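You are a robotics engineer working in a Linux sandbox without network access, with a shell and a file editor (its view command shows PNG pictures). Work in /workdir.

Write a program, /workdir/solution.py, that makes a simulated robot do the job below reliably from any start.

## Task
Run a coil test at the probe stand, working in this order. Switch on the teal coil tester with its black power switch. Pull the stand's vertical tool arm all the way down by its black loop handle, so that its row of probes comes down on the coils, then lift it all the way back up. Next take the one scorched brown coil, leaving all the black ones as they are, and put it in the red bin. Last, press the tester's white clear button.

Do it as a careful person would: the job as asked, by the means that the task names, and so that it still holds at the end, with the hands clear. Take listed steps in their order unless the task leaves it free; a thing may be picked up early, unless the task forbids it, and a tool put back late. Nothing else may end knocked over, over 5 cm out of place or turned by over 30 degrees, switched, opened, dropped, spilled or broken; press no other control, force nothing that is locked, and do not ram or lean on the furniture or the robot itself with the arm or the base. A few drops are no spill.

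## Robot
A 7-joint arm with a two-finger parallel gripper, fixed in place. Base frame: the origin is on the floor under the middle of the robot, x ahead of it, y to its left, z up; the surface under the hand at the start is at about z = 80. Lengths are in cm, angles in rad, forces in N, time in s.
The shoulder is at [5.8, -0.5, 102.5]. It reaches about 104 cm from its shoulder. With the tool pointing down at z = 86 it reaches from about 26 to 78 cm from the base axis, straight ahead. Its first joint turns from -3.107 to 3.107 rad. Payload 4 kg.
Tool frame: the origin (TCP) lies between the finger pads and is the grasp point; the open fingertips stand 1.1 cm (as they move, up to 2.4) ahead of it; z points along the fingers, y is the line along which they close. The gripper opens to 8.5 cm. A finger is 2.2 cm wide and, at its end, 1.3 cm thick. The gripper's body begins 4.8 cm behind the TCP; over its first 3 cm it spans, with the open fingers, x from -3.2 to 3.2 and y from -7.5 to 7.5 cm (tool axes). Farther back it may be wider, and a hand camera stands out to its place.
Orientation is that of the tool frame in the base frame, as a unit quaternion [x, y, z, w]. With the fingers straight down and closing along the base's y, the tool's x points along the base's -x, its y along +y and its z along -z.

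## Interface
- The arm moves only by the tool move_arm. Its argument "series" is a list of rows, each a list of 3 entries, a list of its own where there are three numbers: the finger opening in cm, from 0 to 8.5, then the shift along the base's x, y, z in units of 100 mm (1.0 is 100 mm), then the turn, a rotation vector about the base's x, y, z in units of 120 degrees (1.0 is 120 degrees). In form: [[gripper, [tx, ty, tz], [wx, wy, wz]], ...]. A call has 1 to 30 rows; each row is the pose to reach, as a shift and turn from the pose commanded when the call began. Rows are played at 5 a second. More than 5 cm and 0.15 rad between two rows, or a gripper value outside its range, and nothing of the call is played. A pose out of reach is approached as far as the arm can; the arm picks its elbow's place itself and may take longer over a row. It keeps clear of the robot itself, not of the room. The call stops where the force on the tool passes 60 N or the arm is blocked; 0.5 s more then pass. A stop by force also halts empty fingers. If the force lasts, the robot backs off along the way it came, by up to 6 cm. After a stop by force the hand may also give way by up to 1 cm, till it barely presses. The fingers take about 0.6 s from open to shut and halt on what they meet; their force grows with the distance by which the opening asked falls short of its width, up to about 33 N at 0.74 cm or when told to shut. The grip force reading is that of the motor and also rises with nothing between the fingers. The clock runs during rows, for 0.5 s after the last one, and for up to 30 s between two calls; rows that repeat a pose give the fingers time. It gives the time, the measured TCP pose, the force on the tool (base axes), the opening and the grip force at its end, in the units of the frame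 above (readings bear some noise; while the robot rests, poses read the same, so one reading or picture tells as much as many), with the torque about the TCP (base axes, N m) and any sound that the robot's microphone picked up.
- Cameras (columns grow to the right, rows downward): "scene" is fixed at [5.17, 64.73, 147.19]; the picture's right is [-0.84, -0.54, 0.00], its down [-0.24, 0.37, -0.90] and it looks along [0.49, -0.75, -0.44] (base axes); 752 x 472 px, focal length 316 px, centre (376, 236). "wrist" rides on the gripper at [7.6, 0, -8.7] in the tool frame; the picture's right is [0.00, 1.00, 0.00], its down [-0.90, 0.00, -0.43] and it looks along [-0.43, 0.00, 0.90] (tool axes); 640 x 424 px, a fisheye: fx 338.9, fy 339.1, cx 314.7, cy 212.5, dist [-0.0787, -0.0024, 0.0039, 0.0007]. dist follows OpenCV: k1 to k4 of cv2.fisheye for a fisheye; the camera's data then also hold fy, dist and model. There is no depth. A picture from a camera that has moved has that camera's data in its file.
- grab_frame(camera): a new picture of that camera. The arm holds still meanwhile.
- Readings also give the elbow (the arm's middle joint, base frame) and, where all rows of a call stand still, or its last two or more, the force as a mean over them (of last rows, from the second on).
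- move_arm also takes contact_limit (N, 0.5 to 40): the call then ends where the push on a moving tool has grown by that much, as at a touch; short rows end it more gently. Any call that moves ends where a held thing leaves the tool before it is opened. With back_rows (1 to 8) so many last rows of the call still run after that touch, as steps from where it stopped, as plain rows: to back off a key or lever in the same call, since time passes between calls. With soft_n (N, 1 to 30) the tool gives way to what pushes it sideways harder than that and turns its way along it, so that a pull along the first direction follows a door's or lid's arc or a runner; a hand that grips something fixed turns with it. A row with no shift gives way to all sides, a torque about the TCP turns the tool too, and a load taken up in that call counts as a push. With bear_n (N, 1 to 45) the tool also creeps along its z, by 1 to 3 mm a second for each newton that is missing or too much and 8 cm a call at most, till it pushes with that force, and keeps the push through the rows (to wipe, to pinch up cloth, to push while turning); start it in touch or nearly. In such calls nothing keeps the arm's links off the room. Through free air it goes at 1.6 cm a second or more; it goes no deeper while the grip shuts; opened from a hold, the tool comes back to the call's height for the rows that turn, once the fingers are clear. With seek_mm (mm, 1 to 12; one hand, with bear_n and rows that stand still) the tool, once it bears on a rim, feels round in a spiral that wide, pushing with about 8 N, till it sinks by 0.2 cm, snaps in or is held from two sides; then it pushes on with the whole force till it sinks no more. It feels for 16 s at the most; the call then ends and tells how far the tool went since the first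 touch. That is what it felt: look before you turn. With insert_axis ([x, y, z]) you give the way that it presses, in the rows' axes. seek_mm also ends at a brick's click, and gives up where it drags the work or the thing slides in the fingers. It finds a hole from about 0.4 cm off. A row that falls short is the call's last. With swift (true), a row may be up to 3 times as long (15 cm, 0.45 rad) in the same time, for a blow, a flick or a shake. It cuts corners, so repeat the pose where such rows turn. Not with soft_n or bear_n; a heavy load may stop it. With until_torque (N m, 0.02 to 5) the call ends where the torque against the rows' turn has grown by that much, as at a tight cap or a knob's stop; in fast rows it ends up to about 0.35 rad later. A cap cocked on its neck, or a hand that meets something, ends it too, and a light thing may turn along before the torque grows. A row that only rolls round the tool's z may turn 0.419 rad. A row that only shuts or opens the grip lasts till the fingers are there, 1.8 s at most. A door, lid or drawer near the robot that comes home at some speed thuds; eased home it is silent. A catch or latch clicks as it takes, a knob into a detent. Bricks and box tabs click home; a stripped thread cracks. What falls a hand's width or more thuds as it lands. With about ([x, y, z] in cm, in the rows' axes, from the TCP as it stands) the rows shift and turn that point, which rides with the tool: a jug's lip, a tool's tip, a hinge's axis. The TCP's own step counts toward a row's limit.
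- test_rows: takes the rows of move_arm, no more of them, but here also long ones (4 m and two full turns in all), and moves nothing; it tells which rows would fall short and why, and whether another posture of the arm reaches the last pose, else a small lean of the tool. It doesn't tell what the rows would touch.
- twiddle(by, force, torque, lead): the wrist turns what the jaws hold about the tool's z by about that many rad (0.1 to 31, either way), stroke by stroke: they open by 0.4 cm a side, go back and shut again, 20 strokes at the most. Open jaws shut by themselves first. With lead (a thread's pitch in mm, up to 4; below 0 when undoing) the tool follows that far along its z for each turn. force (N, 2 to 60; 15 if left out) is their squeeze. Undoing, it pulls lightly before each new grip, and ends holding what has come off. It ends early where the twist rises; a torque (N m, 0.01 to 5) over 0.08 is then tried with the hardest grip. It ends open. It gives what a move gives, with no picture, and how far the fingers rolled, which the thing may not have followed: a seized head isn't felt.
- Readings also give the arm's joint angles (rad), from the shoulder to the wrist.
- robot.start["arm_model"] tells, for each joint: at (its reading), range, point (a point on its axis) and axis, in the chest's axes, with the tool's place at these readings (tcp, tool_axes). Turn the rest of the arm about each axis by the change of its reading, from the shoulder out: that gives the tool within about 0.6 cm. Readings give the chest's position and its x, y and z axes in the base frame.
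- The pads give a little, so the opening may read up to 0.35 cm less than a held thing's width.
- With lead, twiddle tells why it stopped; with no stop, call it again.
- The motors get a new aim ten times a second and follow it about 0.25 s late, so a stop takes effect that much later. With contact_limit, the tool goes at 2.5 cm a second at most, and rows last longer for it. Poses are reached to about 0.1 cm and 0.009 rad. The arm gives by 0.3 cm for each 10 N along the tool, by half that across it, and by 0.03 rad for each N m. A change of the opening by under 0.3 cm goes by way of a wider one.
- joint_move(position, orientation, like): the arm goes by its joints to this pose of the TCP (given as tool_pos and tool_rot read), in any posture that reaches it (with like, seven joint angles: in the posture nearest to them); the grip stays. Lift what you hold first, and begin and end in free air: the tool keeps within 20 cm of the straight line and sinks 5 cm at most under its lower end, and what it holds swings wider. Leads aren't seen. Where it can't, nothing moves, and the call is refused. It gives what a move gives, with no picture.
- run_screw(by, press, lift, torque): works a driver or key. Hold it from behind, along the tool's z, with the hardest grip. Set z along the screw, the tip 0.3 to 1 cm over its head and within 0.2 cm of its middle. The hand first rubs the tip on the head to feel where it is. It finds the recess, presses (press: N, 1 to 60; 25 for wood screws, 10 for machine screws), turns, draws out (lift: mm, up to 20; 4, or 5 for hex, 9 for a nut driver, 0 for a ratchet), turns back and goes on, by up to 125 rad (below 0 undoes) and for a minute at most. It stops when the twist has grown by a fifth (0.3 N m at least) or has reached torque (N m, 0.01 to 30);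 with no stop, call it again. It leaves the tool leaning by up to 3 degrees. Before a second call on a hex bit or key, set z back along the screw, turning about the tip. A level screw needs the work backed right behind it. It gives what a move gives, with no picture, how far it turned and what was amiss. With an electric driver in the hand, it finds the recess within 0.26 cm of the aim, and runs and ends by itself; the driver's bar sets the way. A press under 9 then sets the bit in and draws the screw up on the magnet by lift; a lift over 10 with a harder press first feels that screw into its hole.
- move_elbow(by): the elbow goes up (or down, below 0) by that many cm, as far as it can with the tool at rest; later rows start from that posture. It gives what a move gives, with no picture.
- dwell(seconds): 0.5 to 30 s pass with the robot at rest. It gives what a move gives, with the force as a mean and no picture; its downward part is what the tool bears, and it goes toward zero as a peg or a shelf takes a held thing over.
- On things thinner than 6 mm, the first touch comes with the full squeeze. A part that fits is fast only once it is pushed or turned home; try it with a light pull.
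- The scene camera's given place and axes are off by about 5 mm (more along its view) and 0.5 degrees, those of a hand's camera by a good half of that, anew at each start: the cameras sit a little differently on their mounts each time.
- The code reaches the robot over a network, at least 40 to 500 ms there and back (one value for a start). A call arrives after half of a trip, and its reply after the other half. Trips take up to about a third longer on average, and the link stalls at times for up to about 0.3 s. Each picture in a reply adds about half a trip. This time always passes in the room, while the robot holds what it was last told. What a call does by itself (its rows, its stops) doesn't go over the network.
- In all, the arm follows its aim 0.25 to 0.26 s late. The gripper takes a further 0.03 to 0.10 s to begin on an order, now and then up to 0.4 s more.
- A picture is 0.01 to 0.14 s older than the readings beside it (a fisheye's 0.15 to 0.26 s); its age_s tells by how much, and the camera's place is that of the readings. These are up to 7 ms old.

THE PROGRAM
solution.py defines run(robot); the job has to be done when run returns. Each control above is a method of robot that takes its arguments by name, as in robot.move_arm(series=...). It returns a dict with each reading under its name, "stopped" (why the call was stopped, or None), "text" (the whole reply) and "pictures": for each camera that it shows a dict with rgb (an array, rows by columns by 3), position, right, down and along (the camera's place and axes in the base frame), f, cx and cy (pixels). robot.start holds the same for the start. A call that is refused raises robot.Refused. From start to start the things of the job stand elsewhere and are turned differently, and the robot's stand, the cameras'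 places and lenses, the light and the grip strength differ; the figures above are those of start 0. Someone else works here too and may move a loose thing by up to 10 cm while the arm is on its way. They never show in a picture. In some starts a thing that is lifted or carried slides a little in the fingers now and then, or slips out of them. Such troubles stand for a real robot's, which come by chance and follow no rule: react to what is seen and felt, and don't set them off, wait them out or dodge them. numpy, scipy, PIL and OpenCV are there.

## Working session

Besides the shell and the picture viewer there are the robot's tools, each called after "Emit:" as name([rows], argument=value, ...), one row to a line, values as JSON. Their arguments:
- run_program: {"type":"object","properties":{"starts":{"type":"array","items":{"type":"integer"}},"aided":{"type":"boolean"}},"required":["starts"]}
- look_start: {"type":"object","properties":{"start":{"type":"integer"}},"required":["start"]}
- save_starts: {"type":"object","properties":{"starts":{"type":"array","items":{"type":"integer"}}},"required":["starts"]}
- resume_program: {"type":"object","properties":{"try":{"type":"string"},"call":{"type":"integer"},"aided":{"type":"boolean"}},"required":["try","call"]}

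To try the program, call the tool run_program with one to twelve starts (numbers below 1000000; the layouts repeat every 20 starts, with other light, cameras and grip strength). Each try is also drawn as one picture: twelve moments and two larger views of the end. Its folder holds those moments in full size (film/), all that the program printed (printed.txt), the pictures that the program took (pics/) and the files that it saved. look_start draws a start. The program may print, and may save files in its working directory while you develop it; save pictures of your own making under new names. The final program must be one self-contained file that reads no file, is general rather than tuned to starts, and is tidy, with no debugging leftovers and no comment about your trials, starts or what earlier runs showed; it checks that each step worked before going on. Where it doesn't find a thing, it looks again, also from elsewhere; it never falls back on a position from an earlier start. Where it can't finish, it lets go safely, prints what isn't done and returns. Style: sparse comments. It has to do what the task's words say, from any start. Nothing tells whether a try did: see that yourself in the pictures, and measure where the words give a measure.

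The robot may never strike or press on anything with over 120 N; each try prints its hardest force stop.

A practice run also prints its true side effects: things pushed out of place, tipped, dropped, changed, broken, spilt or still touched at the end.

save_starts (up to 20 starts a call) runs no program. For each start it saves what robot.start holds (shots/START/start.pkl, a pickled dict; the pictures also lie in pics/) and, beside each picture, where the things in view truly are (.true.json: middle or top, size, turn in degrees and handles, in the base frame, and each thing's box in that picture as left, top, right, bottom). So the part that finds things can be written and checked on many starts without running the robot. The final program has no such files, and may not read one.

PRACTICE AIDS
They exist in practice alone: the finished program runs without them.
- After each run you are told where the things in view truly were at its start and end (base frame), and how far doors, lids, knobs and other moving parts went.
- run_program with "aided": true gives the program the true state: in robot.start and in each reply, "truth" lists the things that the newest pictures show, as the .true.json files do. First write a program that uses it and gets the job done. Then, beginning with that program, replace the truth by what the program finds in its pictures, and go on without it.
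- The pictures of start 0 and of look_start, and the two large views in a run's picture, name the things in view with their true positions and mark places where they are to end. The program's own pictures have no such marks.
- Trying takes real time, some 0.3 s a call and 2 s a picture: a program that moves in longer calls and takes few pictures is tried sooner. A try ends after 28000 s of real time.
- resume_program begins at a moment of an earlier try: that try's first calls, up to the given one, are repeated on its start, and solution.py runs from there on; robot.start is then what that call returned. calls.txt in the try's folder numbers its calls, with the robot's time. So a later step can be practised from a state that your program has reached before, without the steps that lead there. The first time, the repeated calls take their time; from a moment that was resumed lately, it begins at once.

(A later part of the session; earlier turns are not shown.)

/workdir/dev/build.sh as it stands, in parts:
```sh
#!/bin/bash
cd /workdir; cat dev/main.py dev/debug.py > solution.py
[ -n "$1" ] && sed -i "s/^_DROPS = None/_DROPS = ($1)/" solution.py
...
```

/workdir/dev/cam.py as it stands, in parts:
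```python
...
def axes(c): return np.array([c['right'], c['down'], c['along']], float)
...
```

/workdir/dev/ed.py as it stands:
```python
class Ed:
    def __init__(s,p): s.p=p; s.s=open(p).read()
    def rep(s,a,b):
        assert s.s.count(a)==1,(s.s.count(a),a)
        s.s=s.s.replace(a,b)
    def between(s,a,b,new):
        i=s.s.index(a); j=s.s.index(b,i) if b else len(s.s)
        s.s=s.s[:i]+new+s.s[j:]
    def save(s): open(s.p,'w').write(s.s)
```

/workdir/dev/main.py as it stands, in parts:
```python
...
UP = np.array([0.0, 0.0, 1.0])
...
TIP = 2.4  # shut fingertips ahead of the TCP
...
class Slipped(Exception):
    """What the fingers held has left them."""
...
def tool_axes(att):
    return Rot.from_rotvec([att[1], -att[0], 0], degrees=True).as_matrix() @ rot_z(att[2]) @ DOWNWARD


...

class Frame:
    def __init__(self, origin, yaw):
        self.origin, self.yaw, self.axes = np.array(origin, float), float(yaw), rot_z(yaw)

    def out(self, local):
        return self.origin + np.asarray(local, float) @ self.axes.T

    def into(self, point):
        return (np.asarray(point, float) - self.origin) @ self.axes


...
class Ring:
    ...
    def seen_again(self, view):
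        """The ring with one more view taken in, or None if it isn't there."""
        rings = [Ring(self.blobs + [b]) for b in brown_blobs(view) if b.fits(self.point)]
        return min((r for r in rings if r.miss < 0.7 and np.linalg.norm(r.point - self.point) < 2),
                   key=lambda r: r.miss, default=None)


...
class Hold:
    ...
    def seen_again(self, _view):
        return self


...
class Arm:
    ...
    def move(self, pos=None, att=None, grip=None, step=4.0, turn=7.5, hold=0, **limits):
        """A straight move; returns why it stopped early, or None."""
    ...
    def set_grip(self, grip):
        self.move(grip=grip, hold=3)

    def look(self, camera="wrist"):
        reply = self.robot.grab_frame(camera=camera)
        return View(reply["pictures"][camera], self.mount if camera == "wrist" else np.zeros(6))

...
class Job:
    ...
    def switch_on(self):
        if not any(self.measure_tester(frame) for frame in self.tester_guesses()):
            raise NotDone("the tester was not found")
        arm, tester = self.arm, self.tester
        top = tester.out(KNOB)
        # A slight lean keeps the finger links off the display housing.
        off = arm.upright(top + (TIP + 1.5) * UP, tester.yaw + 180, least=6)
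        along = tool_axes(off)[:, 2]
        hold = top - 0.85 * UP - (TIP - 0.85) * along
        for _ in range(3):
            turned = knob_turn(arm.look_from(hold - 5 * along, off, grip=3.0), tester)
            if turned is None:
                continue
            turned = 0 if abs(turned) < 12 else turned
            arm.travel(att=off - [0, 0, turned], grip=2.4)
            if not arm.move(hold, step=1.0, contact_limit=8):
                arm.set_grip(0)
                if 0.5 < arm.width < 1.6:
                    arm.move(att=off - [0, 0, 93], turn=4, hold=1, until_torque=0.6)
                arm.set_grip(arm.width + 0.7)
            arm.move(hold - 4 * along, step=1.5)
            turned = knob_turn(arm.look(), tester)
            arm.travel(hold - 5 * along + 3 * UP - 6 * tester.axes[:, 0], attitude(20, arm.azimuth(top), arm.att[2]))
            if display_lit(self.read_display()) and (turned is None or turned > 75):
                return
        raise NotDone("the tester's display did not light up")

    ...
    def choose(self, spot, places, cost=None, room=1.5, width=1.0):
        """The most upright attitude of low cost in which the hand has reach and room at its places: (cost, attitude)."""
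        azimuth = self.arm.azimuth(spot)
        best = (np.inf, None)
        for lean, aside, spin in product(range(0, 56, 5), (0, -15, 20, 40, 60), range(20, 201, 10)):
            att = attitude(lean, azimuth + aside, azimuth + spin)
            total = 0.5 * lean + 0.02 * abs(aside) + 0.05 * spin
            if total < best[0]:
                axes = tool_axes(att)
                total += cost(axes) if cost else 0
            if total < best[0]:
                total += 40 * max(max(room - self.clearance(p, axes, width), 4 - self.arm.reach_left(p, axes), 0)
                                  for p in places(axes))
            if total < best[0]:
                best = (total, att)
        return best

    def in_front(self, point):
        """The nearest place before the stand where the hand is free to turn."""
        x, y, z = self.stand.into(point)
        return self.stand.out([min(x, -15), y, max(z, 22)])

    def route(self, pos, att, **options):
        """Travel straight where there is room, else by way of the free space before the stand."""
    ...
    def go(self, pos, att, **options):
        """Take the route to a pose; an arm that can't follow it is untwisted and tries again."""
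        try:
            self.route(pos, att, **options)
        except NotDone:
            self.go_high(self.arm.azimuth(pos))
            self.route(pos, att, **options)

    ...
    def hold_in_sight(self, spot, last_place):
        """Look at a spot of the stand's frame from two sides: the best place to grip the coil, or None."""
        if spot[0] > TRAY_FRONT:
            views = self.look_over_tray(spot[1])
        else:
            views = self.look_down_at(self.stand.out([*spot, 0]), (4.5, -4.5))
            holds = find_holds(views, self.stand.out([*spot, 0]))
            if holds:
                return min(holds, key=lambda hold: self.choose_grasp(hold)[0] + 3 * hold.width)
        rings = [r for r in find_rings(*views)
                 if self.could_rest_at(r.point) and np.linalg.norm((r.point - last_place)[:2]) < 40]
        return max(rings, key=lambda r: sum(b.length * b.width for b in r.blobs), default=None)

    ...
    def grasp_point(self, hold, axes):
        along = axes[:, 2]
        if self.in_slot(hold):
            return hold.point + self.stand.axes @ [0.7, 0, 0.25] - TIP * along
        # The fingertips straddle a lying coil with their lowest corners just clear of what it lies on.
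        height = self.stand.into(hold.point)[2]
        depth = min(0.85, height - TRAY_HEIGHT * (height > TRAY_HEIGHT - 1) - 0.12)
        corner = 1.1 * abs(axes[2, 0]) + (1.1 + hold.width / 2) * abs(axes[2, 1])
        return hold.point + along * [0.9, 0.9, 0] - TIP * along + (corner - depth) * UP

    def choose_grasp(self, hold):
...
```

```bash
cd /workdir && show(){ awk -v a=$2 -v b=$3 '/^[0-9]+ /{n=$1} n>=a && n<=b' runs/015_start$1/log.txt | sed -E 's/ q \[[^]]*\]//; s/\[[0-9.]+s\]//; s/STOP stopped in//' | grep -v 'find_bin\|bin_holds\|picture' | awk '!/truth/ || !seen[$0]++' | uniq | cut -c1-170; }; echo 615; show 615 88 120; echo; show 607 52 86; grep -h -o "the force on the tool changed.*" runs/015_start607/calls.txt | head -1
```

```text
615
88 t176.3 6 [44.55, 2.93, 89.94] [  0.   0. 114.] F [-0.7, -0.4, 0.2] w 0.61 
89 t178.0 4 [44.55, 2.94, 89.96] [  0.   0. 114.] F [-0.1, 0.2, -0.2] w 3.09 
90 t179.1 2 [44.63, 3.04, 97.85] [  0.   0. 114.] F [0.0, 0.3, -0.1] w 3.09 
drop 4 at bin [10.0, 2.7]
91 t183.3 17 [44.93, -7.26, 101.67] [ 0. -0.  9.] F [-0.0, -0.0, 0.2] w 3.09 
      truth coil part [45.4, 0.8, 81.8] -19.0 143
      truth reject bin [44.3, -7.3, 82.5] 162.0 0
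93 t186.1 6 [43.68, 7.29, 101.67] [-0. -0. 24.] F [0.0, 0.6, 0.1] w 3.09 
95 t188.2 5 [47.2, -0.99, 101.46] [-0.  0. 24.] F [0.0, -0.6, 0.0] w 3.09 
    match_lying_coil (0.46, (hold([48.   -0.41 80.96] dir -39 w 0.8), hold([50.28 -4.83 80.96] dir -39 w 4.5), hold([49.   -4.11 80.96] dir 51 w 4.2))) 
    match_lying_coil (0.41, (hold([48.    0.22 80.96] dir -60 w 0.8), hold([52.01 -2.72 80.96] dir -60 w 4.5), hold([51.5  -1.34 80.96] dir 30 w 4.2))) 
    find_rings (ring([47.98  0.37 81.53] miss 0.07 dir 102 (blob[226 163], blob[325 164]))) 
    find_coil ring([47.98  0.37 81.53] miss 0.07 dir 102 (blob[226 163], blob[325 164])) 
    choose_grasp (68.67, [ 0.    0.   70.05]) 
    plan_grasp ([ 0.    0.   70.05], 4.16, None) 
97 t192.3 9 [48.0, 0.28, 91.1] [-0. -0. 70.] F [-0.2, 0.0, -0.2] w 4.21 
    seen_again ring([47.89  0.44 82.15] miss 0.20 dir -51 (blob[226 163], blob[325 164], blob[316 203])) 
99 t194.1 3 [47.92, 0.39, 87.89] [-1.  0. 70.] F [-3.3, -0.2, 15.8] w 4.27 
100 t195.2 2 [47.92, 0.38, 87.88] [-1. -0. 70.] F [-2.7, 0.3, 16.5] w 4.27 
101 t196.6 3 [47.89, 0.44, 87.85] [-0.  0. 70.] F [-5.0, -0.3, 29.3] w 4.35 
102 t197.7 2 [47.87, 0.44, 87.84] [-0.  0. 70.] F [-5.8, -0.1, 29.5] w 4.35 
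103 t199.6 3 [47.88, 0.42, 85.98] [ 1. -0. 70.] F [-10.7, 1.3, 29.2] w 4.39 
104 t200.7 2 [47.86, 0.45, 86.01] [ 1. -0. 70.] F [-0.6, -0.5, 3.8] w 4.34 
      truth coil part [48.4, 0.2, 81.8] -20.0 139
      truth reject bin [44.3, -7.7, 82.5] 161.0 0
    seen_again None 
  FAILED pick Ring w1.5 bin[8.5, -1.2, 1.5] stand[-22.8, 23.0, 1.5]
106 t203.2 4 [47.8, 0.54, 89.81] [ 1. -0. 70.] F [0.4, 0.9, 0.2] w 4.2 
107 t206.3 11 [44.94, -7.22, 101.65] [0. 0. 9.] F [-0.0, 0.0, 0.2] w 4.2 
      truth coil part [48.4, 0.2, 81.8] -21.0 139
109 t209.0 6 [47.21, 5.04, 101.75] [ 0.  0. 20.] F [-0.5, 0.5, 0.3] w 4.2 
111 t211.2 5 [50.24, -3.41, 101.59] [ 0.  0. 20.] F [0.2, -0.8, 0.1] w 4.2 
    match_lying_coil (0.47, (hold([50.91 -0.52 80.96] dir -135 w 0.8), hold([49.11 -5.15 80.96] dir -135 w 4.5), hold([50.31 -4.3  80.96] dir -45 w 4.2))) 
    match_lying_coil (0.46, (hold([50.99 -0.5  80.96] dir -135 w 0.8), hold([49.19 -5.13 80.96] dir -135 w 4.5), hold([50.39 -4.28 80.96] dir -45 w 4.2))) 
    find_rings (ring([51.03  0.04 81.52] miss 0.03 dir 63 (blob[249 168], blob[347 169]))) 
    find_coil ring([51.03  0.04 81.52] miss 0.03 dir 63 (blob[249 168], blob[347 169])) 
    choose_grasp (6.82, [ 0.   -0.   59.63]) 
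    plan_grasp ([ 0.   -0.   59.63], 3.44, None) 
113 t215.2 8 [51.26, 0.06, 90.91] [ 0.  0. 59.] F [0.2, 0.1, -0.3] w 3.47 
    seen_again ring([51.06  0.03 81.37] miss 0.03 dir 65 (blob[249 168], blob[347 169], blob[317 192])) 
115 t217.2 4 [51.28, 0.08, 86.35] [ 0.  0. 59.] F [-0.2, 0.0, -0.8] w 3.47 
    seen_again ring([51.04  0.02 81.48] miss 0.04 dir 75 (blob[249 168], blob[347 169], blob[317 192], blob[317 232])) 
117 t219.9 8 [51.12, 0.04, 83.55] [ 0.  0. 59.] F [0.0, 0.9, 0.5] w 3.47  row 8: the force on the tool changed by as much as was asked; the commanded pos
118 t220.9 1 [51.18, -0.06, 83.76] [ 0.  0. 59.] F [0.2, 0.2, -0.4] w 3.47 
119 t222.8 4 [51.18, -0.04, 83.76] [ 0.  0. 59.] F [-0.1, 0.1, 0.1] w 0.69 
120 t225.4 9 [52.11, 1.21, 89.77] [ 0.  0. 59.] F [-0.2, 0.6, 0.3] w 0.69 

52 t84.3 2 [35.31, -40.0, 97.82] [ 0.  0. 27.] F [-0.4, 0.2, 0.5] w 3.21 
drop 1 at bin [5.4, -7.2]
53 t87.1 11 [28.2, -36.06, 101.61] [  0.   0. -39.] F [0.1, 0.0, 0.1] w 3.21 
      truth coil part [35.1, -41.0, 81.6] 138.0 85
      truth reject bin [27.2, -35.5, 82.5] 114.0 0
55 t89.3 5 [36.27, -34.33, 101.62] [ -0.   0. -34.] F [0.3, -0.1, 0.2] w 3.21 
57 t91.1 5 [31.16, -41.74, 101.53] [ -0.   0. -34.] F [0.0, -0.5, -0.4] w 3.21 
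    match_lying_coil (0.74, (hold([ 32.8  -40.55  80.97] dir 33 w 0.8), hold([ 37.7  -39.75  80.97] dir 33 w 4.5), hold([ 36.62 -40.75  80.97] dir 123 w 4.2))) 
    match_lying_coil (0.72, (hold([ 32.77 -40.61  80.97] dir 33 w 0.8), hold([ 37.68 -39.81  80.97] dir 33 w 4.5), hold([ 36.6  -40.81  80.97] dir 123 w 4.2))) 
    choose_grasp (68.38, [ 0.   -0.   43.85]) 
    choose_grasp (97.22, [24.69  3.91 28.99]) 
    choose_grasp (89.65, [ 18.19 -23.86 127.32]) 
    find_coil hold([ 32.8  -40.55  80.97] dir 33 w 0.8) 
    choose_grasp (68.38, [ 0.   -0.   43.85]) 
    plan_grasp ([ 0.   -0.   43.85], 2.98, None) 
59 t96.5 13 [33.02, -40.57, 90.49] [-0.  0. 44.] F [0.2, 0.0, -0.5] w 2.99 
61 t98.2 4 [33.08, -40.53, 85.96] [-0.  0. 44.] F [-0.2, -1.6, 8.6] w 3.1 
      truth coil part [35.1, -40.9, 80.7] 143.0 84
      truth reject bin [27.3, -35.6, 85.3] 115.0 46
63 t100.3 8 [33.11, -40.54, 84.04] [-0.  0. 44.] F [-0.5, -0.9, 0.8] w 2.99  row 6: the force on the tool changed by as much as was asked; the commanded pos
64 t101.1 1 [33.09, -40.53, 84.15] [-0.  0. 44.] F [-0.4, 0.2, 0.0] w 2.97 
65 t102.8 4 [33.08, -40.53, 84.15] [-0.  0. 44.] F [0.2, 0.1, 0.0] w 0.0 
66 t104.4 4 [33.09, -40.52, 84.15] [-0.  0. 44.] F [0.1, 0.1, -0.0] w 3.01 
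  FAILED pick Hold w0.8 bin[3.1, -6.8, 0.9] stand[-8.8, 17.3, 0.9]
67 t105.8 4 [33.13, -40.51, 88.26] [-0.  0. 44.] F [1.1, -0.1, -0.7] w 3.01 
68 t109.3 14 [27.84, -36.08, 101.74] [ -0.  -0. -39.] F [0.2, 0.3, 0.1] w 3.01 
      truth coil part [35.0, -40.7, 80.7] 140.0 84
      truth reject bin [25.4, -32.3, 82.5] 117.0 0
70 t111.0 3 [26.14, -32.95, 101.75] [ -0.  -0. -39.] F [-0.7, 0.5, 0.0] w 3.01 
72 t113.1 5 [34.81, -35.64, 101.72] [ -1.  -0. -37.] F [0.4, -0.3, 0.0] w 3.01 
74 t114.9 5 [29.36, -42.92, 101.77] [ -0.  -0. -37.] F [-0.2, -0.5, -0.0] w 3.01 
    match_lying_coil (0.88, (hold([ 32.25 -41.11  80.97] dir 51 w 0.8), hold([ 36.67 -38.83  80.97] dir 51 w 4.5), hold([ 35.95 -40.11  80.97] dir 141 w 4.2))) 
    match_lying_coil (0.87, (hold([ 32.23 -40.9   80.97] dir 48 w 0.8), hold([ 36.76 -38.86  80.97] dir 48 w 4.5), hold([ 35.97 -40.1   80.97] dir 138 w 4.2))) 
    choose_grasp (44.12, [ 3.08 -9.51 52.94]) 
    choose_grasp (115.26, [14.83  2.28 38.72]) 
    choose_grasp (28.10, [ 21.   -13.56 -32.85]) 
    find_coil hold([ 35.95 -40.11  80.97] dir 141 w 4.2) 
    choose_grasp (28.10, [ 21.   -13.56 -32.85]) 
    plan_grasp ([ 21.   -13.56 -32.85], 6.21, None) 
76 t118.5 6 [32.66, -37.87, 90.13] [ 21. -14. -33.] F [0.1, -0.2, -0.8] w 6.18 
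78 t120.2 4 [34.14, -38.94, 86.04] [ 21. -14. -33.] F [0.2, -0.3, -0.3] w 6.18 
80 t122.8 9 [35.37, -39.72, 82.87] [ 21. -14. -33.] F [0.0, -0.8, -0.3] w 6.18 
81 t124.4 4 [35.36, -39.71, 82.88] [ 21. -14. -33.] F [-0.1, -0.1, 0.2] w 4.26 
82 t126.9 9 [36.27, -40.37, 88.57] [ 20. -13. -33.] F [-4.9, 3.5, -1.1] w 4.24 
83 t128.9 7 [30.27, -34.3, 102.1] [ 21. -14. -33.] F [0.1, -0.2, -0.8] w 4.24 
  picked Hold w4.2 bin[5.7, -11.9, 0.9] stand[-6.9, 19.8, 0.9] grip 4.24
84 t131.3 9 [33.79, -27.26, 97.93] [0. 0. 6.] F [0.0, -0.3, 0.5] w 4.13 
85 t132.2 6 [33.82, -27.24, 97.96] [0. 0. 6.] F [0.7, 1.1, 0.3] w 0.0  row 1: the held thing left the tool; the commanded pose is now the measured one heard: thud
86 t133.6 4 [33.85, -27.25, 102.06] [ 0. -0.  6.] F [-1.0, 0.3, 0.9] w 0.0 
```

```bash
cd /workdir && python3 - <<'E'
import sys; sys.path.insert(0,'dev')
from ed import Ed
e=Ed('dev/main.py')
e.rep('''class Frame:
''','''def tip_length(opening):
    """How far the fingertips stand ahead of the TCP; they draw back as they open."""
    return TIP - 1.3 * (opening / 8.5) ** 2.8


class Frame:
''')
e.rep('''        return hold.point + along * [0.9, 0.9, 0] - TIP * along + (corner - depth) * UP
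''','''        return hold.point + along * [0.9, 0.9, 0] - tip_length(hold.width) * along + (corner - depth) * UP
''')
e.between('''        axes = tool_axes(att)
        for back, move in''','''        arm.set_grip(0)
        if not 0.25''','''        axes = tool_axes(att)
        along = axes[:, 2]
        self.go(self.grasp_point(hold, axes) - 8 * along, att, grip=opening, hold=2)
        hold = hold.seen_again(arm.look())
        if hold is None or arm.move(self.grasp_point(hold, axes) - 3.5 * along, step=0.5, hold=2, contact_limit=4):
            raise Slipped()
        hold = hold.seen_again(arm.look())
        if hold is None:
            raise Slipped()
        # For a wide hold the open fingertips feel for the bench, then make way for their own reach.
        stroke = tip_length(hold.width) - tip_length(opening)
        deeper = stroke + 0.5 if hold.width > 4 else 0
        if arm.move(self.grasp_point(hold, axes) + deeper * along, step=0.5, hold=1, contact_limit=4) or deeper:
            arm.move(arm.pos - max(stroke, 0.15) * along)
''')
e.rep("+ 3 * hold.width)","+ 10 * hold.width)")
e.save()
E
cat dev/main.py dev/debug.py dev/droptest.py | sed 's/+ 10 \* hold.width)/+ (99 if hold.width < 1 else 0))/' > solution.py; python3 -c "import solution"; grep -h "changed by as much" runs/015_start607/* 2>/dev/null | head -2 | cut -c1-400
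```

```text
63 t100.3 8 [33.11, -40.54, 84.04] [-0.  0. 44.] F [-0.5, -0.9, 0.8] w 2.99 q [-0.7, 0.68, 0.45, 1.66, -0.36, 0.89, -1.08] STOP stopped in row 6: the force on the tool changed by as much as was asked; the commanded pos
97 t148.1 8 [36.78, -18.78, 83.13] [-0.  0. 50.] F [-0.1, -0.3, 1.6] w 2.8 q [-0.13, 0.5, 0.56, 2.11, -0.44, 0.65, -1.28] STOP stopped in row 8: the force on the tool changed by as much as was asked; the commanded pos
```

Emit:
run_program(starts=[620,635,644], aided=true)

```text
start 620: the program ran to its end; ended at 159 s after 98 calls; force stops 0; side effects: tray22 brownc is still touched; picture: runs/016_start620/film.png
truly, at the start (base frame, cm): tester power switch middle [61.2, 16.5, 88.1], turned to 0.0 degrees (shut 0.0, open 90.0); vertical tool arm middle [67.8, -17.9, 119.8], slid to 0.0 (shut 0.0, open 11.4); coil part middle [67.8, -24.9, 94.2], turned -90.0 degrees; reject bin middle [33.9, -50.0, 82.5], turned 78.0 degrees; tester clear button middle [61.2, 7.5, 87.1], slid to -0.0 (shut 0.0, open 0.4)
truly, at the end (base frame, cm): tester power switch middle [61.2, 16.5, 88.1], turned to 0.0 degrees (shut 0.0, open 90.0); vertical tool arm middle [67.8, -17.9, 119.8], slid to 0.0 (shut 0.0, open 11.4); coil part middle [32.4, -63.1, 97.8], turned -91.0 degrees; reject bin middle [33.9, -49.9, 82.5], turned 78.0 degrees; tester clear button middle [61.2, 7.5, 87.1], slid to -0.0 (shut 0.0, open 0.4); coil part middle [59.5, -62.1, 94.1], turned -91.0 degrees; coil part middle [59.7, -50.0, 94.1], turned -91.0 degrees; coil part middle [59.8, -43.8, 94.1], turned -90.0 degrees; press ram middle [58.5, -87.0, 96.8], slid to -0.0 (shut 0.0, open 3.1); coil part middle [68.2, -68.4, 94.1], turned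 -91.0 degrees; coil part middle [68.4, -56.2, 94.1], turned -92.0 degrees; press lever middle [59.8, -91.0, 107.8], turned to -0.0 degrees (shut 0.0, open 65.0); coil part middle [68.6, -44.0, 94.1], turned -91.0 degrees; coil part middle [77.1, -62.5, 94.1], turned -91.0 degrees; rework tray middle [75.0, -56.5, 86.0], turned -91.0 degrees; coil part middle [76.9, -68.5, 94.1], turned -91.0 degrees
truly, parts that move: tester power switch turns from 0 (shut) to 90 (open) degrees: 0 at the start, 0 to 0 on the way, 0 at the end; vertical tool arm slides from 0 (shut) to 114 (open) mm: 0 at the start, 0 to 0 on the way, 0 at the end; tester clear button slides from 0 (shut) to 4 (open) mm: -0 at the start, -0 to -0 on the way, -0 at the end; first test probe slides from 0 (shut) to 6 (open) mm: -0 at the start, -0 to -0 on the way, -0 at the end; second test probe slides from 0 (shut) to 6 (open) mm: -0 at the start, -0 to -0 on the way, -0 at the end; third test probe slides from 0 (shut) to 6 (open) mm: -0 at the start, -0 to -0 on the way, -0 at the end; fourth test probe slides from 0 (shut) to 6 (open) mm: -0 at the start, -0 to -0 on the way, -0 at the end; infeed speed switch turns from 0 (shut) to 90 (open) degrees: 0 at the start, 0 to 0 on the way, 0 at the end
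  picked Ring w1.3 bin[-28.4, -29.4, 16.1] stand[6.6, -9.0, 16.1] grip 0.65
35 [52.53, -8.81, 98.21] stopped in row 2: the force on the tool changed by as much as was asked; the commanded pose now lies on the ro
drop 1 at bin [-11.3, -41.7]
69 [37.03, -14.02, 81.87] stopped in row 10: the force on the tool changed by as much as was asked; the commanded pose now lies on the r
  picked Hold w4.2 bin[4.4, -36.0, 0.9] stand[-23.6, 3.7, 0.9] grip 4.24
drop 2 at bin [-4.1, 8.3]
89 [35.17, -62.09, 82.52] stopped in row 10: the force on the tool changed by as much as was asked; the commanded pose now lies on the r
NOT DONE the arm did not get to [ 35.3 -63.6 102.1] (None)

start 635: the program ran to its end; ended at 287 s after 137 calls; force stops 0; side effects: none; picture: runs/016_start635/film.png
truly, at the start (base frame, cm): tester power switch middle [71.2, 11.5, 88.1], turned to 0.0 degrees (shut 0.0, open 90.0); vertical tool arm middle [77.8, -22.9, 119.8], slid to 0.0 (shut 0.0, open 11.4); coil part middle [77.8, -29.9, 94.2], turned -90.0 degrees; reject bin middle [44.5, -7.4, 82.5], turned 161.0 degrees; tester clear button middle [71.2, 2.5, 87.1], slid to -0.0 (shut 0.0, open 0.4)
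truly, at the end (base frame, cm): tester power switch middle [71.2, 11.5, 88.1], turned to 0.0 degrees (shut 0.0, open 90.0); vertical tool arm middle [77.8, -22.9, 119.8], slid to 0.0 (shut 0.0, open 11.4); coil part middle [43.5, -13.9, 81.1], turned -109.0 degrees; reject bin middle [43.8, -12.5, 82.5], turned 161.0 degrees; tester clear button middle [71.2, 2.5, 87.1], slid to -0.0 (shut 0.0, open 0.4); coil part middle [78.5, -11.5, 94.1], turned -90.0 degrees; coil part middle [78.5, -17.7, 94.1], turned -90.0 degrees; coil part middle [78.4, -23.7, 94.1], turned -90.0 degrees; coil part middle [82.9, -11.5, 94.1], turned -90.0 degrees; coil part middle [82.9, -17.6, 94.1], turned -90.0 degrees; coil part middle [82.9, -23.8, 94.1], turned -91.0 degrees; coil part middle [78.4, -35.9, 94.1], turned -90.0 degrees; coil part middle [82.8, -29.9, 94.1], turned -90.0 degrees; coil part middle [87.3, -11.6, 94.1], turned -90.0 degrees; coil part middle [87.3, -17.6, 94.1], turned -91.0 degrees; test tray middle [85.1, -24.0, 86.0], turned -90.0 degrees
truly, parts that move: tester power switch turns from 0 (shut) to 90 (open) degrees: 0 at the start, 0 to 0 on the way, 0 at the end; vertical tool arm slides from 0 (shut) to 114 (open) mm: 0 at the start, 0 to 0 on the way, 0 at the end; tester clear button slides from 0 (shut) to 4 (open) mm: -0 at the start, -0 to -0 on the way, -0 at the end; second test probe slides from 0 (shut) to 6 (open) mm: -0 at the start, -0 to -0 on the way, -0 at the end; third test probe slides from 0 (shut) to 6 (open) mm: -0 at the start, -0 to -0 on the way, -0 at the end; fourth test probe slides from 0 (shut) to 6 (open) mm: -0 at the start, -0 to -0 on the way, -0 at the end; fifth test probe slides from 0 (shut) to 6 (open) mm: -0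 at the start, -0 to -0 on the way, -0 at the end; infeed speed switch turns from 0 (shut) to 90 (open) degrees: 0 at the start, 0 to 0 on the way, 0 at the end
32 [58.06, -31.98, 101.94] stopped in row 8: the held thing left the tool; the commanded pose is now the measured one
  FAILED pick Ring w1.3 bin[-12.6, -39.5, 16.0] stand[6.7, -9.2, 16.0]
44 [50.16, -26.18, 81.85] stopped in row 10: the force on the tool changed by as much as was asked; the commanded pose now lies on the r
  picked Hold w4.2 bin[-15.8, -11.8, 0.9] stand[-20.6, -3.7, 0.9] grip 4.19
drop 1 at bin [-0.2, -18.6]
66 [62.75, -11.93, 83.55] stopped in row 7: the force on the tool changed by as much as was asked; the commanded pose now lies on the ro
  FAILED pick Ring w1.7 bin[1.9, -19.7, 0.4] stand[-7.1, 10.3, 0.4]
85 [62.87, -11.92, 82.92] stopped in row 8: the force on the tool changed by as much as was asked; the commanded pose now lies on the ro
  picked Ring w1.7 bin[1.8, -19.6, 0.7] stand[-7.2, 10.3, 0.7] grip 1.73
drop 2 at bin [-6.3, -7.6]
105 [57.03, -20.63, 81.78] stopped in row 10: the force on the tool changed by as much as was asked; the commanded pose now lies on the r
  picked Hold w4.5 bin[-8.2, -16.4, 0.9] stand[-13.7, 1.9, 0.9] grip 4.68
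drop 3 at bin [10.4, 3.1]
  picked Ring w1.8 bin[6.6, 10.7, 0.2] stand[-34.1, 25.1, 0.2] grip 1.69
drop 4 at bin [-9.3, -3.0]
IN BIN

start 644: the program ran to its end; ended at 305 s after 174 calls; force stops 0; side effects: none; picture: runs/016_start644/film.png
truly, at the start (base frame, cm): tester power switch middle [58.5, -42.2, 88.1], turned to 0.0 degrees (shut 0.0, open 90.0); vertical tool arm middle [38.9, -71.2, 119.8], slid to 0.0 (shut 0.0, open 11.4); coil part middle [33.9, -76.2, 94.2], turned -135.0 degrees; reject bin middle [22.0, -33.6, 82.5], turned -111.0 degrees; tester clear button middle [52.1, -48.6, 87.1], slid to -0.0 (shut 0.0, open 0.4)
truly, at the end (base frame, cm): tester power switch middle [58.5, -42.2, 88.1], turned to 0.0 degrees (shut 0.0, open 90.0); vertical tool arm middle [38.9, -71.2, 119.8], slid to 0.0 (shut 0.0, open 11.4); coil part middle [19.7, -32.0, 81.1], turned -141.0 degrees; reject bin middle [21.9, -33.4, 82.5], turned -111.0 degrees; tester clear button middle [52.1, -48.6, 87.1], slid to -0.0 (shut 0.0, open 0.4); coil part middle [47.3, -63.7, 94.1], turned -135.0 degrees; coil part middle [43.0, -68.0, 94.1], turned -134.0 degrees; coil part middle [38.7, -72.3, 94.1], turned -135.0 degrees; coil part middle [50.4, -66.8, 94.1], turned -134.0 degrees; coil part middle [46.2, -71.1, 94.1], turned -135.0 degrees
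truly, parts that move: tester power switch turns from 0 (shut) to 90 (open) degrees: 0 at the start, 0 to 0 on the way, 0 at the end; vertical tool arm slides from 0 (shut) to 114 (open) mm: 0 at the start, 0 to 0 on the way, 0 at the end; tester clear button slides from 0 (shut) to 4 (open) mm: -0 at the start, -0 to -0 on the way, -0 at the end; first test probe slides from 0 (shut) to 6 (open) mm: -0 at the start, -0 to -0 on the way, -0 at the end; second test probe slides from 0 (shut) to 6 (open) mm: -0 at the start, -0 to -0 on the way, -0 at the end; third test probe slides from 0 (shut) to 6 (open) mm: -0 at the start, -0 to -0 on the way, -0 at the end; fourth test probe slides from 0 (shut) to 6 (open) mm: -0 at the start, -0 to -0 on the way, -0 at the end; fifth test probe slides from 0 (shut) to 6 (open) mm: -0 at the start, -0 to -0 on the way, -0 at the end
  picked Ring w1.3 bin[-25.8, 36.3, 16.1] stand[6.5, -9.1, 16.1] grip 0.65
drop 1 at bin [-9.3, 35.6]
  picked Hold w4.2 bin[-8.2, 41.5, 0.9] stand[-6.4, -19.5, 0.9] grip 4.11
49 [10.9, -66.7, 101.47] stopped in row 3: the held thing left the tool; the commanded pose is now the measured one
61 [12.1, -66.04, 81.86] stopped in row 10: the force on the tool changed by as much as was asked; the commanded pose now lies on the r
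  picked Hold w4.2 bin[-3.2, 33.6, 0.9] stand[-15.3, -15.0, 0.9] grip 4.22
drop 3 at bin [-9.3, -1.1]
89 [41.75, -39.21, 81.76] stopped in row 10: the force on the tool changed by as much as was asked; the commanded pose now lies on the r
  picked Hold w4.5 bin[-20.5, -1.5, 0.9] stand[-13.4, 24.6, 0.9] grip 4.6
96 [20.74, -67.23, 93.14] stopped in row 5: the force on the tool changed by as much as was asked; the commanded pose now lies on the ro
drop 4 at bin [-10.4, 32.2]
110 [14.03, -62.54, 81.77] stopped in row 10: the force on the tool changed by as much as was asked; the commanded pose now lies on the r
113 [13.91, -63.47, 85.94] stopped in row 8: the held thing left the tool; the commanded pose is now the measured one
  FAILED pick Hold w4.5 bin[-2.5, 30.0, 0.9] stand[-16.4, -11.5, 0.9]
125 [14.28, -62.77, 81.77] stopped in row 10: the force on the tool changed by as much as was asked; the commanded pose now lies on the r
129 [13.89, -64.07, 100.7] stopped in row 6: the held thing left the tool; the commanded pose is now the measured one
  FAILED pick Hold w4.5 bin[-2.7, 30.1, 0.9] stand[-16.2, -11.5, 0.9]
141 [14.48, -64.74, 81.74] stopped in row 10: the force on the tool changed by as much as was asked; the commanded pose now lies on the r
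  picked Hold w4.5 bin[-3.6, 31.8, 0.9] stand[-14.6, -12.7, 0.9] grip 4.65
drop 5 at bin [-9.9, 0.7]
160 [35.42, -41.33, 81.76] stopped in row 10: the force on the tool changed by as much as was asked; the commanded pose now lies on the r
  picked Hold w4.5 bin[-15.6, 2.2, 0.9] stand[-16.4, 18.7, 0.9] grip 4.7
IN BIN
```

```bash
cd /workdir && show(){ awk -v a=$2 -v b=$3 '/^[0-9]+ /{n=$1} n>=a && n<=b' runs/$1/log.txt | sed -E 's/\[[0-9.]+s\]//; s/STOP stopped in//' | grep -v 'find_bin\|bin_holds\|picture\|match_ly' | awk '!/truth/ || !seen[$0]++' | uniq | cut -c1-$4; }; show 016_start620 84 100 330; echo; show 016_start635 26 36 200; echo; show 016_start635 120 140 200
```

```text
      truth coil part [32.5, -62.2, 80.7] -92.0 84
      truth reject bin [33.9, -49.9, 82.5] 78.0 0
    choose_grasp (10.48, [ 4.94 -0.75  1.41]) 
    choose_grasp (17.10, [ 4.99 -0.39 -4.42]) 
    choose_grasp (21.93, [ 0.83 -4.93 94.56]) 
    find_coil hold([ 35.2  -62.1   80.97] dir 0 w 4.5) 
    choose_grasp (17.10, [ 4.99 -0.39 -4.42]) 
    plan_grasp ([ 4.99 -0.39 -4.42], 6.52, None) 
85 t139.7 9 [34.33, -62.02, 90.46] [ 5. -0. -5.] F [0.0, -0.1, -0.4] w 6.6 q [-0.91, 1.12, 1.06, 0.69, -0.99, 1.61, -1.73] 
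87 t142.8 12 [34.83, -62.05, 85.9] [ 5. -0. -5.] F [-0.0, -0.1, -0.4] w 6.6 q [-0.88, 1.17, 1.03, 0.76, -1.0, 1.52, -1.7] 
89 t145.5 10 [35.17, -62.09, 82.52] [ 5. -0. -5.] F [0.0, -0.1, 1.3] w 6.6 q [-0.88, 1.2, 1.01, 0.79, -1.0, 1.46, -1.69]  row 10: the force on the tool changed by as much as was asked; the commanded po
90 t146.3 1 [35.18, -62.07, 82.84] [ 5. -0. -5.] F [-0.5, -0.4, -0.7] w 6.6 q [-0.87, 1.2, 1.01, 0.79, -1.0, 1.46, -1.69] 
91 t148.1 4 [35.17, -62.1, 82.95] [ 5. -0. -5.] F [-0.2, -0.0, -0.1] w 4.62 q [-0.87, 1.2, 1.01, 0.79, -1.0, 1.46, -1.69] 
92 t150.6 9 [35.33, -63.48, 88.84] [ 5. -0. -5.] F [-0.3, 0.4, 0.7] w 4.62 q [-0.96, 1.17, 1.0, 0.57, -0.98, 1.61, -1.8] 
93 t152.8 6 [35.21, -63.49, 98.51] [ 5. -1. -5.] F [1.0, -0.4, 0.0] w 4.62 q [-1.16, 1.18, 0.94, 0.03, -1.02, 1.9, -2.07]  out of reach, approached as far as the arm can: row 5 (row 5: joint 4 at its end (1 is at the shoulder); short by 1.1 cm and 0.0 rad)
94 t153.8 2 [35.2, -63.49, 98.51] [ 5. -1. -5.] F [-0.1, -0.2, -0.1] w 4.62 q [-1.16, 1.18, 0.94, 0.03, -1.02, 1.9, -2.07] 
95 t155.3 2 [35.17, -63.31, 99.39] [ 5. -1. -5.] F [0.4, 0.1, -0.2] w 4.62 q [-1.15, 1.16, 0.94, 0.04, -1.01, 1.91, -2.06]  out of reach, approached as far as the arm can: row 1 (row 1: joint 4 at its end (1 is at the shoulder); short by 1.1 cm and 0.017 rad)
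96 t156.3 2 [35.17, -63.31, 99.38] [ 5. -1. -5.] F [-0.2, 0.0, 0.2] w 4.62 q [-1.15, 1.16, 0.94, 0.04, -1.01, 1.91, -2.06] 
97 t157.7 2 [35.12, -63.17, 100.02] [ 5. -1. -5.] F [0.5, 0.1, 0.0] w 4.62 q [-1.15, 1.15, 0.95, 0.04, -1.02, 1.92, -2.07]  out of reach, approached as far as the arm can: row 1 (row 1: joint 4 at its end (1 is at the shoulder); short by 0.8 cm and 0.017 rad)
98 t158.7 2 [35.13, -63.16, 100.02] [ 5. -1. -5.] F [0.2, -0.1, -0.1] w 4.62 q [-1.15, 1.15, 0.95, 0.04, -1.02, 1.92, -2.07] 
NOT DONE the arm did not get to [ 35.3 -63.6 102.1] (None)

      truth coil part [77.8, -29.9, 94.2] -90.0 13
      truth reject bin [44.5, -7.4, 82.5] 161.0 0
    seen_again ring([ 77.34 -31.87  96.03] miss 0.04 dir -6 (blob[213 154], blob[320 153], blob[316 176])) 
27 t56.8 11 [73.55, -31.92, 100.06] [50.  0.  0.] F [-0.1, -0.0, -0.2] w 2.59 q [-0.51, 0.69, 0.21, 1.4, -1.22, 0.64, -1.64] 
    seen_again ring([ 77.44 -31.87  95.98] miss 0.07 dir -4 (blob[213 154], blob[320 153], blob[316 176], blob[317 209])) 
29 t60.2 9 [76.34, -31.92, 97.72] [50.  0.  0.] F [0.1, -0.3, 0.5] w 2.59 q [-0.49, 0.76, 0.2, 1.33, -1.23, 0.62, -1.65] 
30 t62.3 4 [76.34, -31.93, 97.75] [50.  0.  0.] F [0.0, -0.0, 0.0] w 0.68 q [-0.49, 0.76, 0.2, 1.33, -1.23, 0.62, -1.65] 
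31 t64.7 7 [75.67, -31.97, 101.13] [50.  0.  0.] F [0.8, -0.6, 0.2] w 0.62 q [-0.48, 0.72, 0.24, 1.31, -1.17, 0.67, -1.74] 
32 t67.4 8 [58.06, -31.98, 101.94] [51. -0.  0.] F [-0.9, -1.9, 0.9] w 0.0 q [-0.72, 0.43, 0.18, 1.8, -1.31, 0.72, -1.31]  row 8: the held thing left the tool; the commanded pose is now the measured o
  FAILED pick Ring w1.3 bin[-12.6, -39.5, 16.0] stand[6.7, -9.2, 16.0]
33 t69.3 5 [55.04, -31.9, 104.44] [51. -0.  0.] F [0.6, -0.5, -0.1] w 0.0 q [-0.74, 0.36, 0.22, 1.82, -1.24, 0.78, -1.35] 
34 t72.4 10 [44.74, -7.64, 101.52] [-0.  0.  9.] F [-0.2, 0.6, -0.0] w 0.0 q [0.31, 0.26, 0.66, 1.7, -0.17, 1.24, -2.59] 
      truth coil part [50.5, -27.7, 80.7] 12.0 84
36 t75.9 8 [58.29, -26.74, 101.3] [  4.  -2. -11.] F [0.2, -0.6, 0.1] w 0.0 q [-0.14, 0.69, 0.7, 1.09, -0.45, 1.42, -2.58] 

120 t250.3 20 [38.08, 2.05, 91.89] [ -0.   0. 174.] F [0.0, 0.6, -0.6] w 3.83 q [0.16, 0.21, 0.12, 2.09, -0.03, 0.86, -0.13] 
121 t252.3 5 [36.6, 2.37, 90.44] [  0.   0. 196.] F [-0.2, 0.0, -0.1] w 3.83 q [0.12, 0.2, 0.05, 2.15, -0.01, 0.78, 0.22] 
      truth coil part [38.5, 2.8, 82.3] 13.0 90
      truth reject bin [43.8, -12.5, 82.5] 161.0 0
    seen_again ring([36.62  2.43 80.36] miss 0.03 dir 14 (blob[296  48], blob[396  51], blob[315 187])) 
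123 t256.1 11 [36.65, 2.35, 85.94] [  0.   0. 196.] F [-0.2, 0.2, -0.3] w 3.83 q [0.11, 0.3, 0.04, 2.22, -0.02, 0.61, 0.22] 
    seen_again ring([36.6   2.44 80.23] miss 0.03 dir 15 (blob[296  48], blob[396  51], blob[315 187], blob[315 222])) 
125 t259.6 9 [36.63, 2.4, 82.47] [  0.   0. 196.] F [0.3, 0.3, -0.2] w 3.83 q [0.1, 0.39, 0.04, 2.27, -0.03, 0.48, 0.23] 
126 t261.7 4 [36.65, 2.4, 82.49] [  0.   0. 196.] F [-0.3, -0.0, -0.0] w 1.69 q [0.1, 0.39, 0.04, 2.27, -0.03, 0.48, 0.23] 
127 t264.4 9 [35.69, 3.6, 88.49] [  0.   0. 196.] F [0.6, 0.6, -0.3] w 1.69 q [0.15, 0.23, 0.04, 2.21, -0.01, 0.7, 0.17] 
128 t266.6 6 [35.58, 3.63, 102.08] [  0.   0. 196.] F [-0.4, 0.0, -0.1] w 1.69 q [0.15, 0.01, 0.04, 1.94, 0.0, 1.19, 0.15] 
  picked Ring w1.8 bin[6.6, 10.7, 0.2] stand[-34.1, 25.1, 0.2] grip 1.69
129 t271.5 20 [41.9, -11.9, 98.91] [-0.  0. 48.] F [0.2, 0.1, -0.5] w 1.69 q [0.01, 0.23, 0.42, 1.8, -0.11, 1.13, -1.85] 
130 t274.0 7 [44.08, -17.17, 97.92] [ 0.  0. -3.] F [-1.6, -0.2, -0.2] w 1.69 q [0.02, 0.35, 0.61, 1.71, -0.22, 1.15, -2.55] 
131 t278.1 6 [44.0, -17.23, 89.87] [ 0.  0. -3.] F [0.8, -0.2, 0.0] w 1.69 q [-0.02, 0.46, 0.58, 1.85, -0.31, 0.92, -2.46] 
132 t280.1 4 [44.01, -17.25, 89.91] [ 0.  0. -3.] F [-0.3, -0.0, -0.1] w 4.15 q [-0.02, 0.46, 0.58, 1.85, -0.31, 0.92, -2.46] 
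133 t281.5 2 [44.1, -17.24, 97.9] [ 0.  0. -3.] F [-0.2, -0.6, -0.1] w 4.15 q [0.03, 0.35, 0.63, 1.71, -0.23, 1.15, -2.54] 
drop 4 at bin [-9.3, -3.0]
134 t283.5 5 [45.24, -7.34, 101.58] [ 0.  0. 10.] F [0.2, 0.8, 0.1] w 4.15 q [0.24, 0.26, 0.55, 1.69, -0.15, 1.23, -2.62] 
      truth coil part [43.5, -13.9, 81.1] -109.0 84
136 t286.1 4 [44.6, -12.44, 101.57] [-0.  0.  3.] F [-0.1, -0.1, 0.1] w 4.15 q [0.14, 0.28, 0.6, 1.67, -0.17, 1.24, -2.6] 
IN BIN
```

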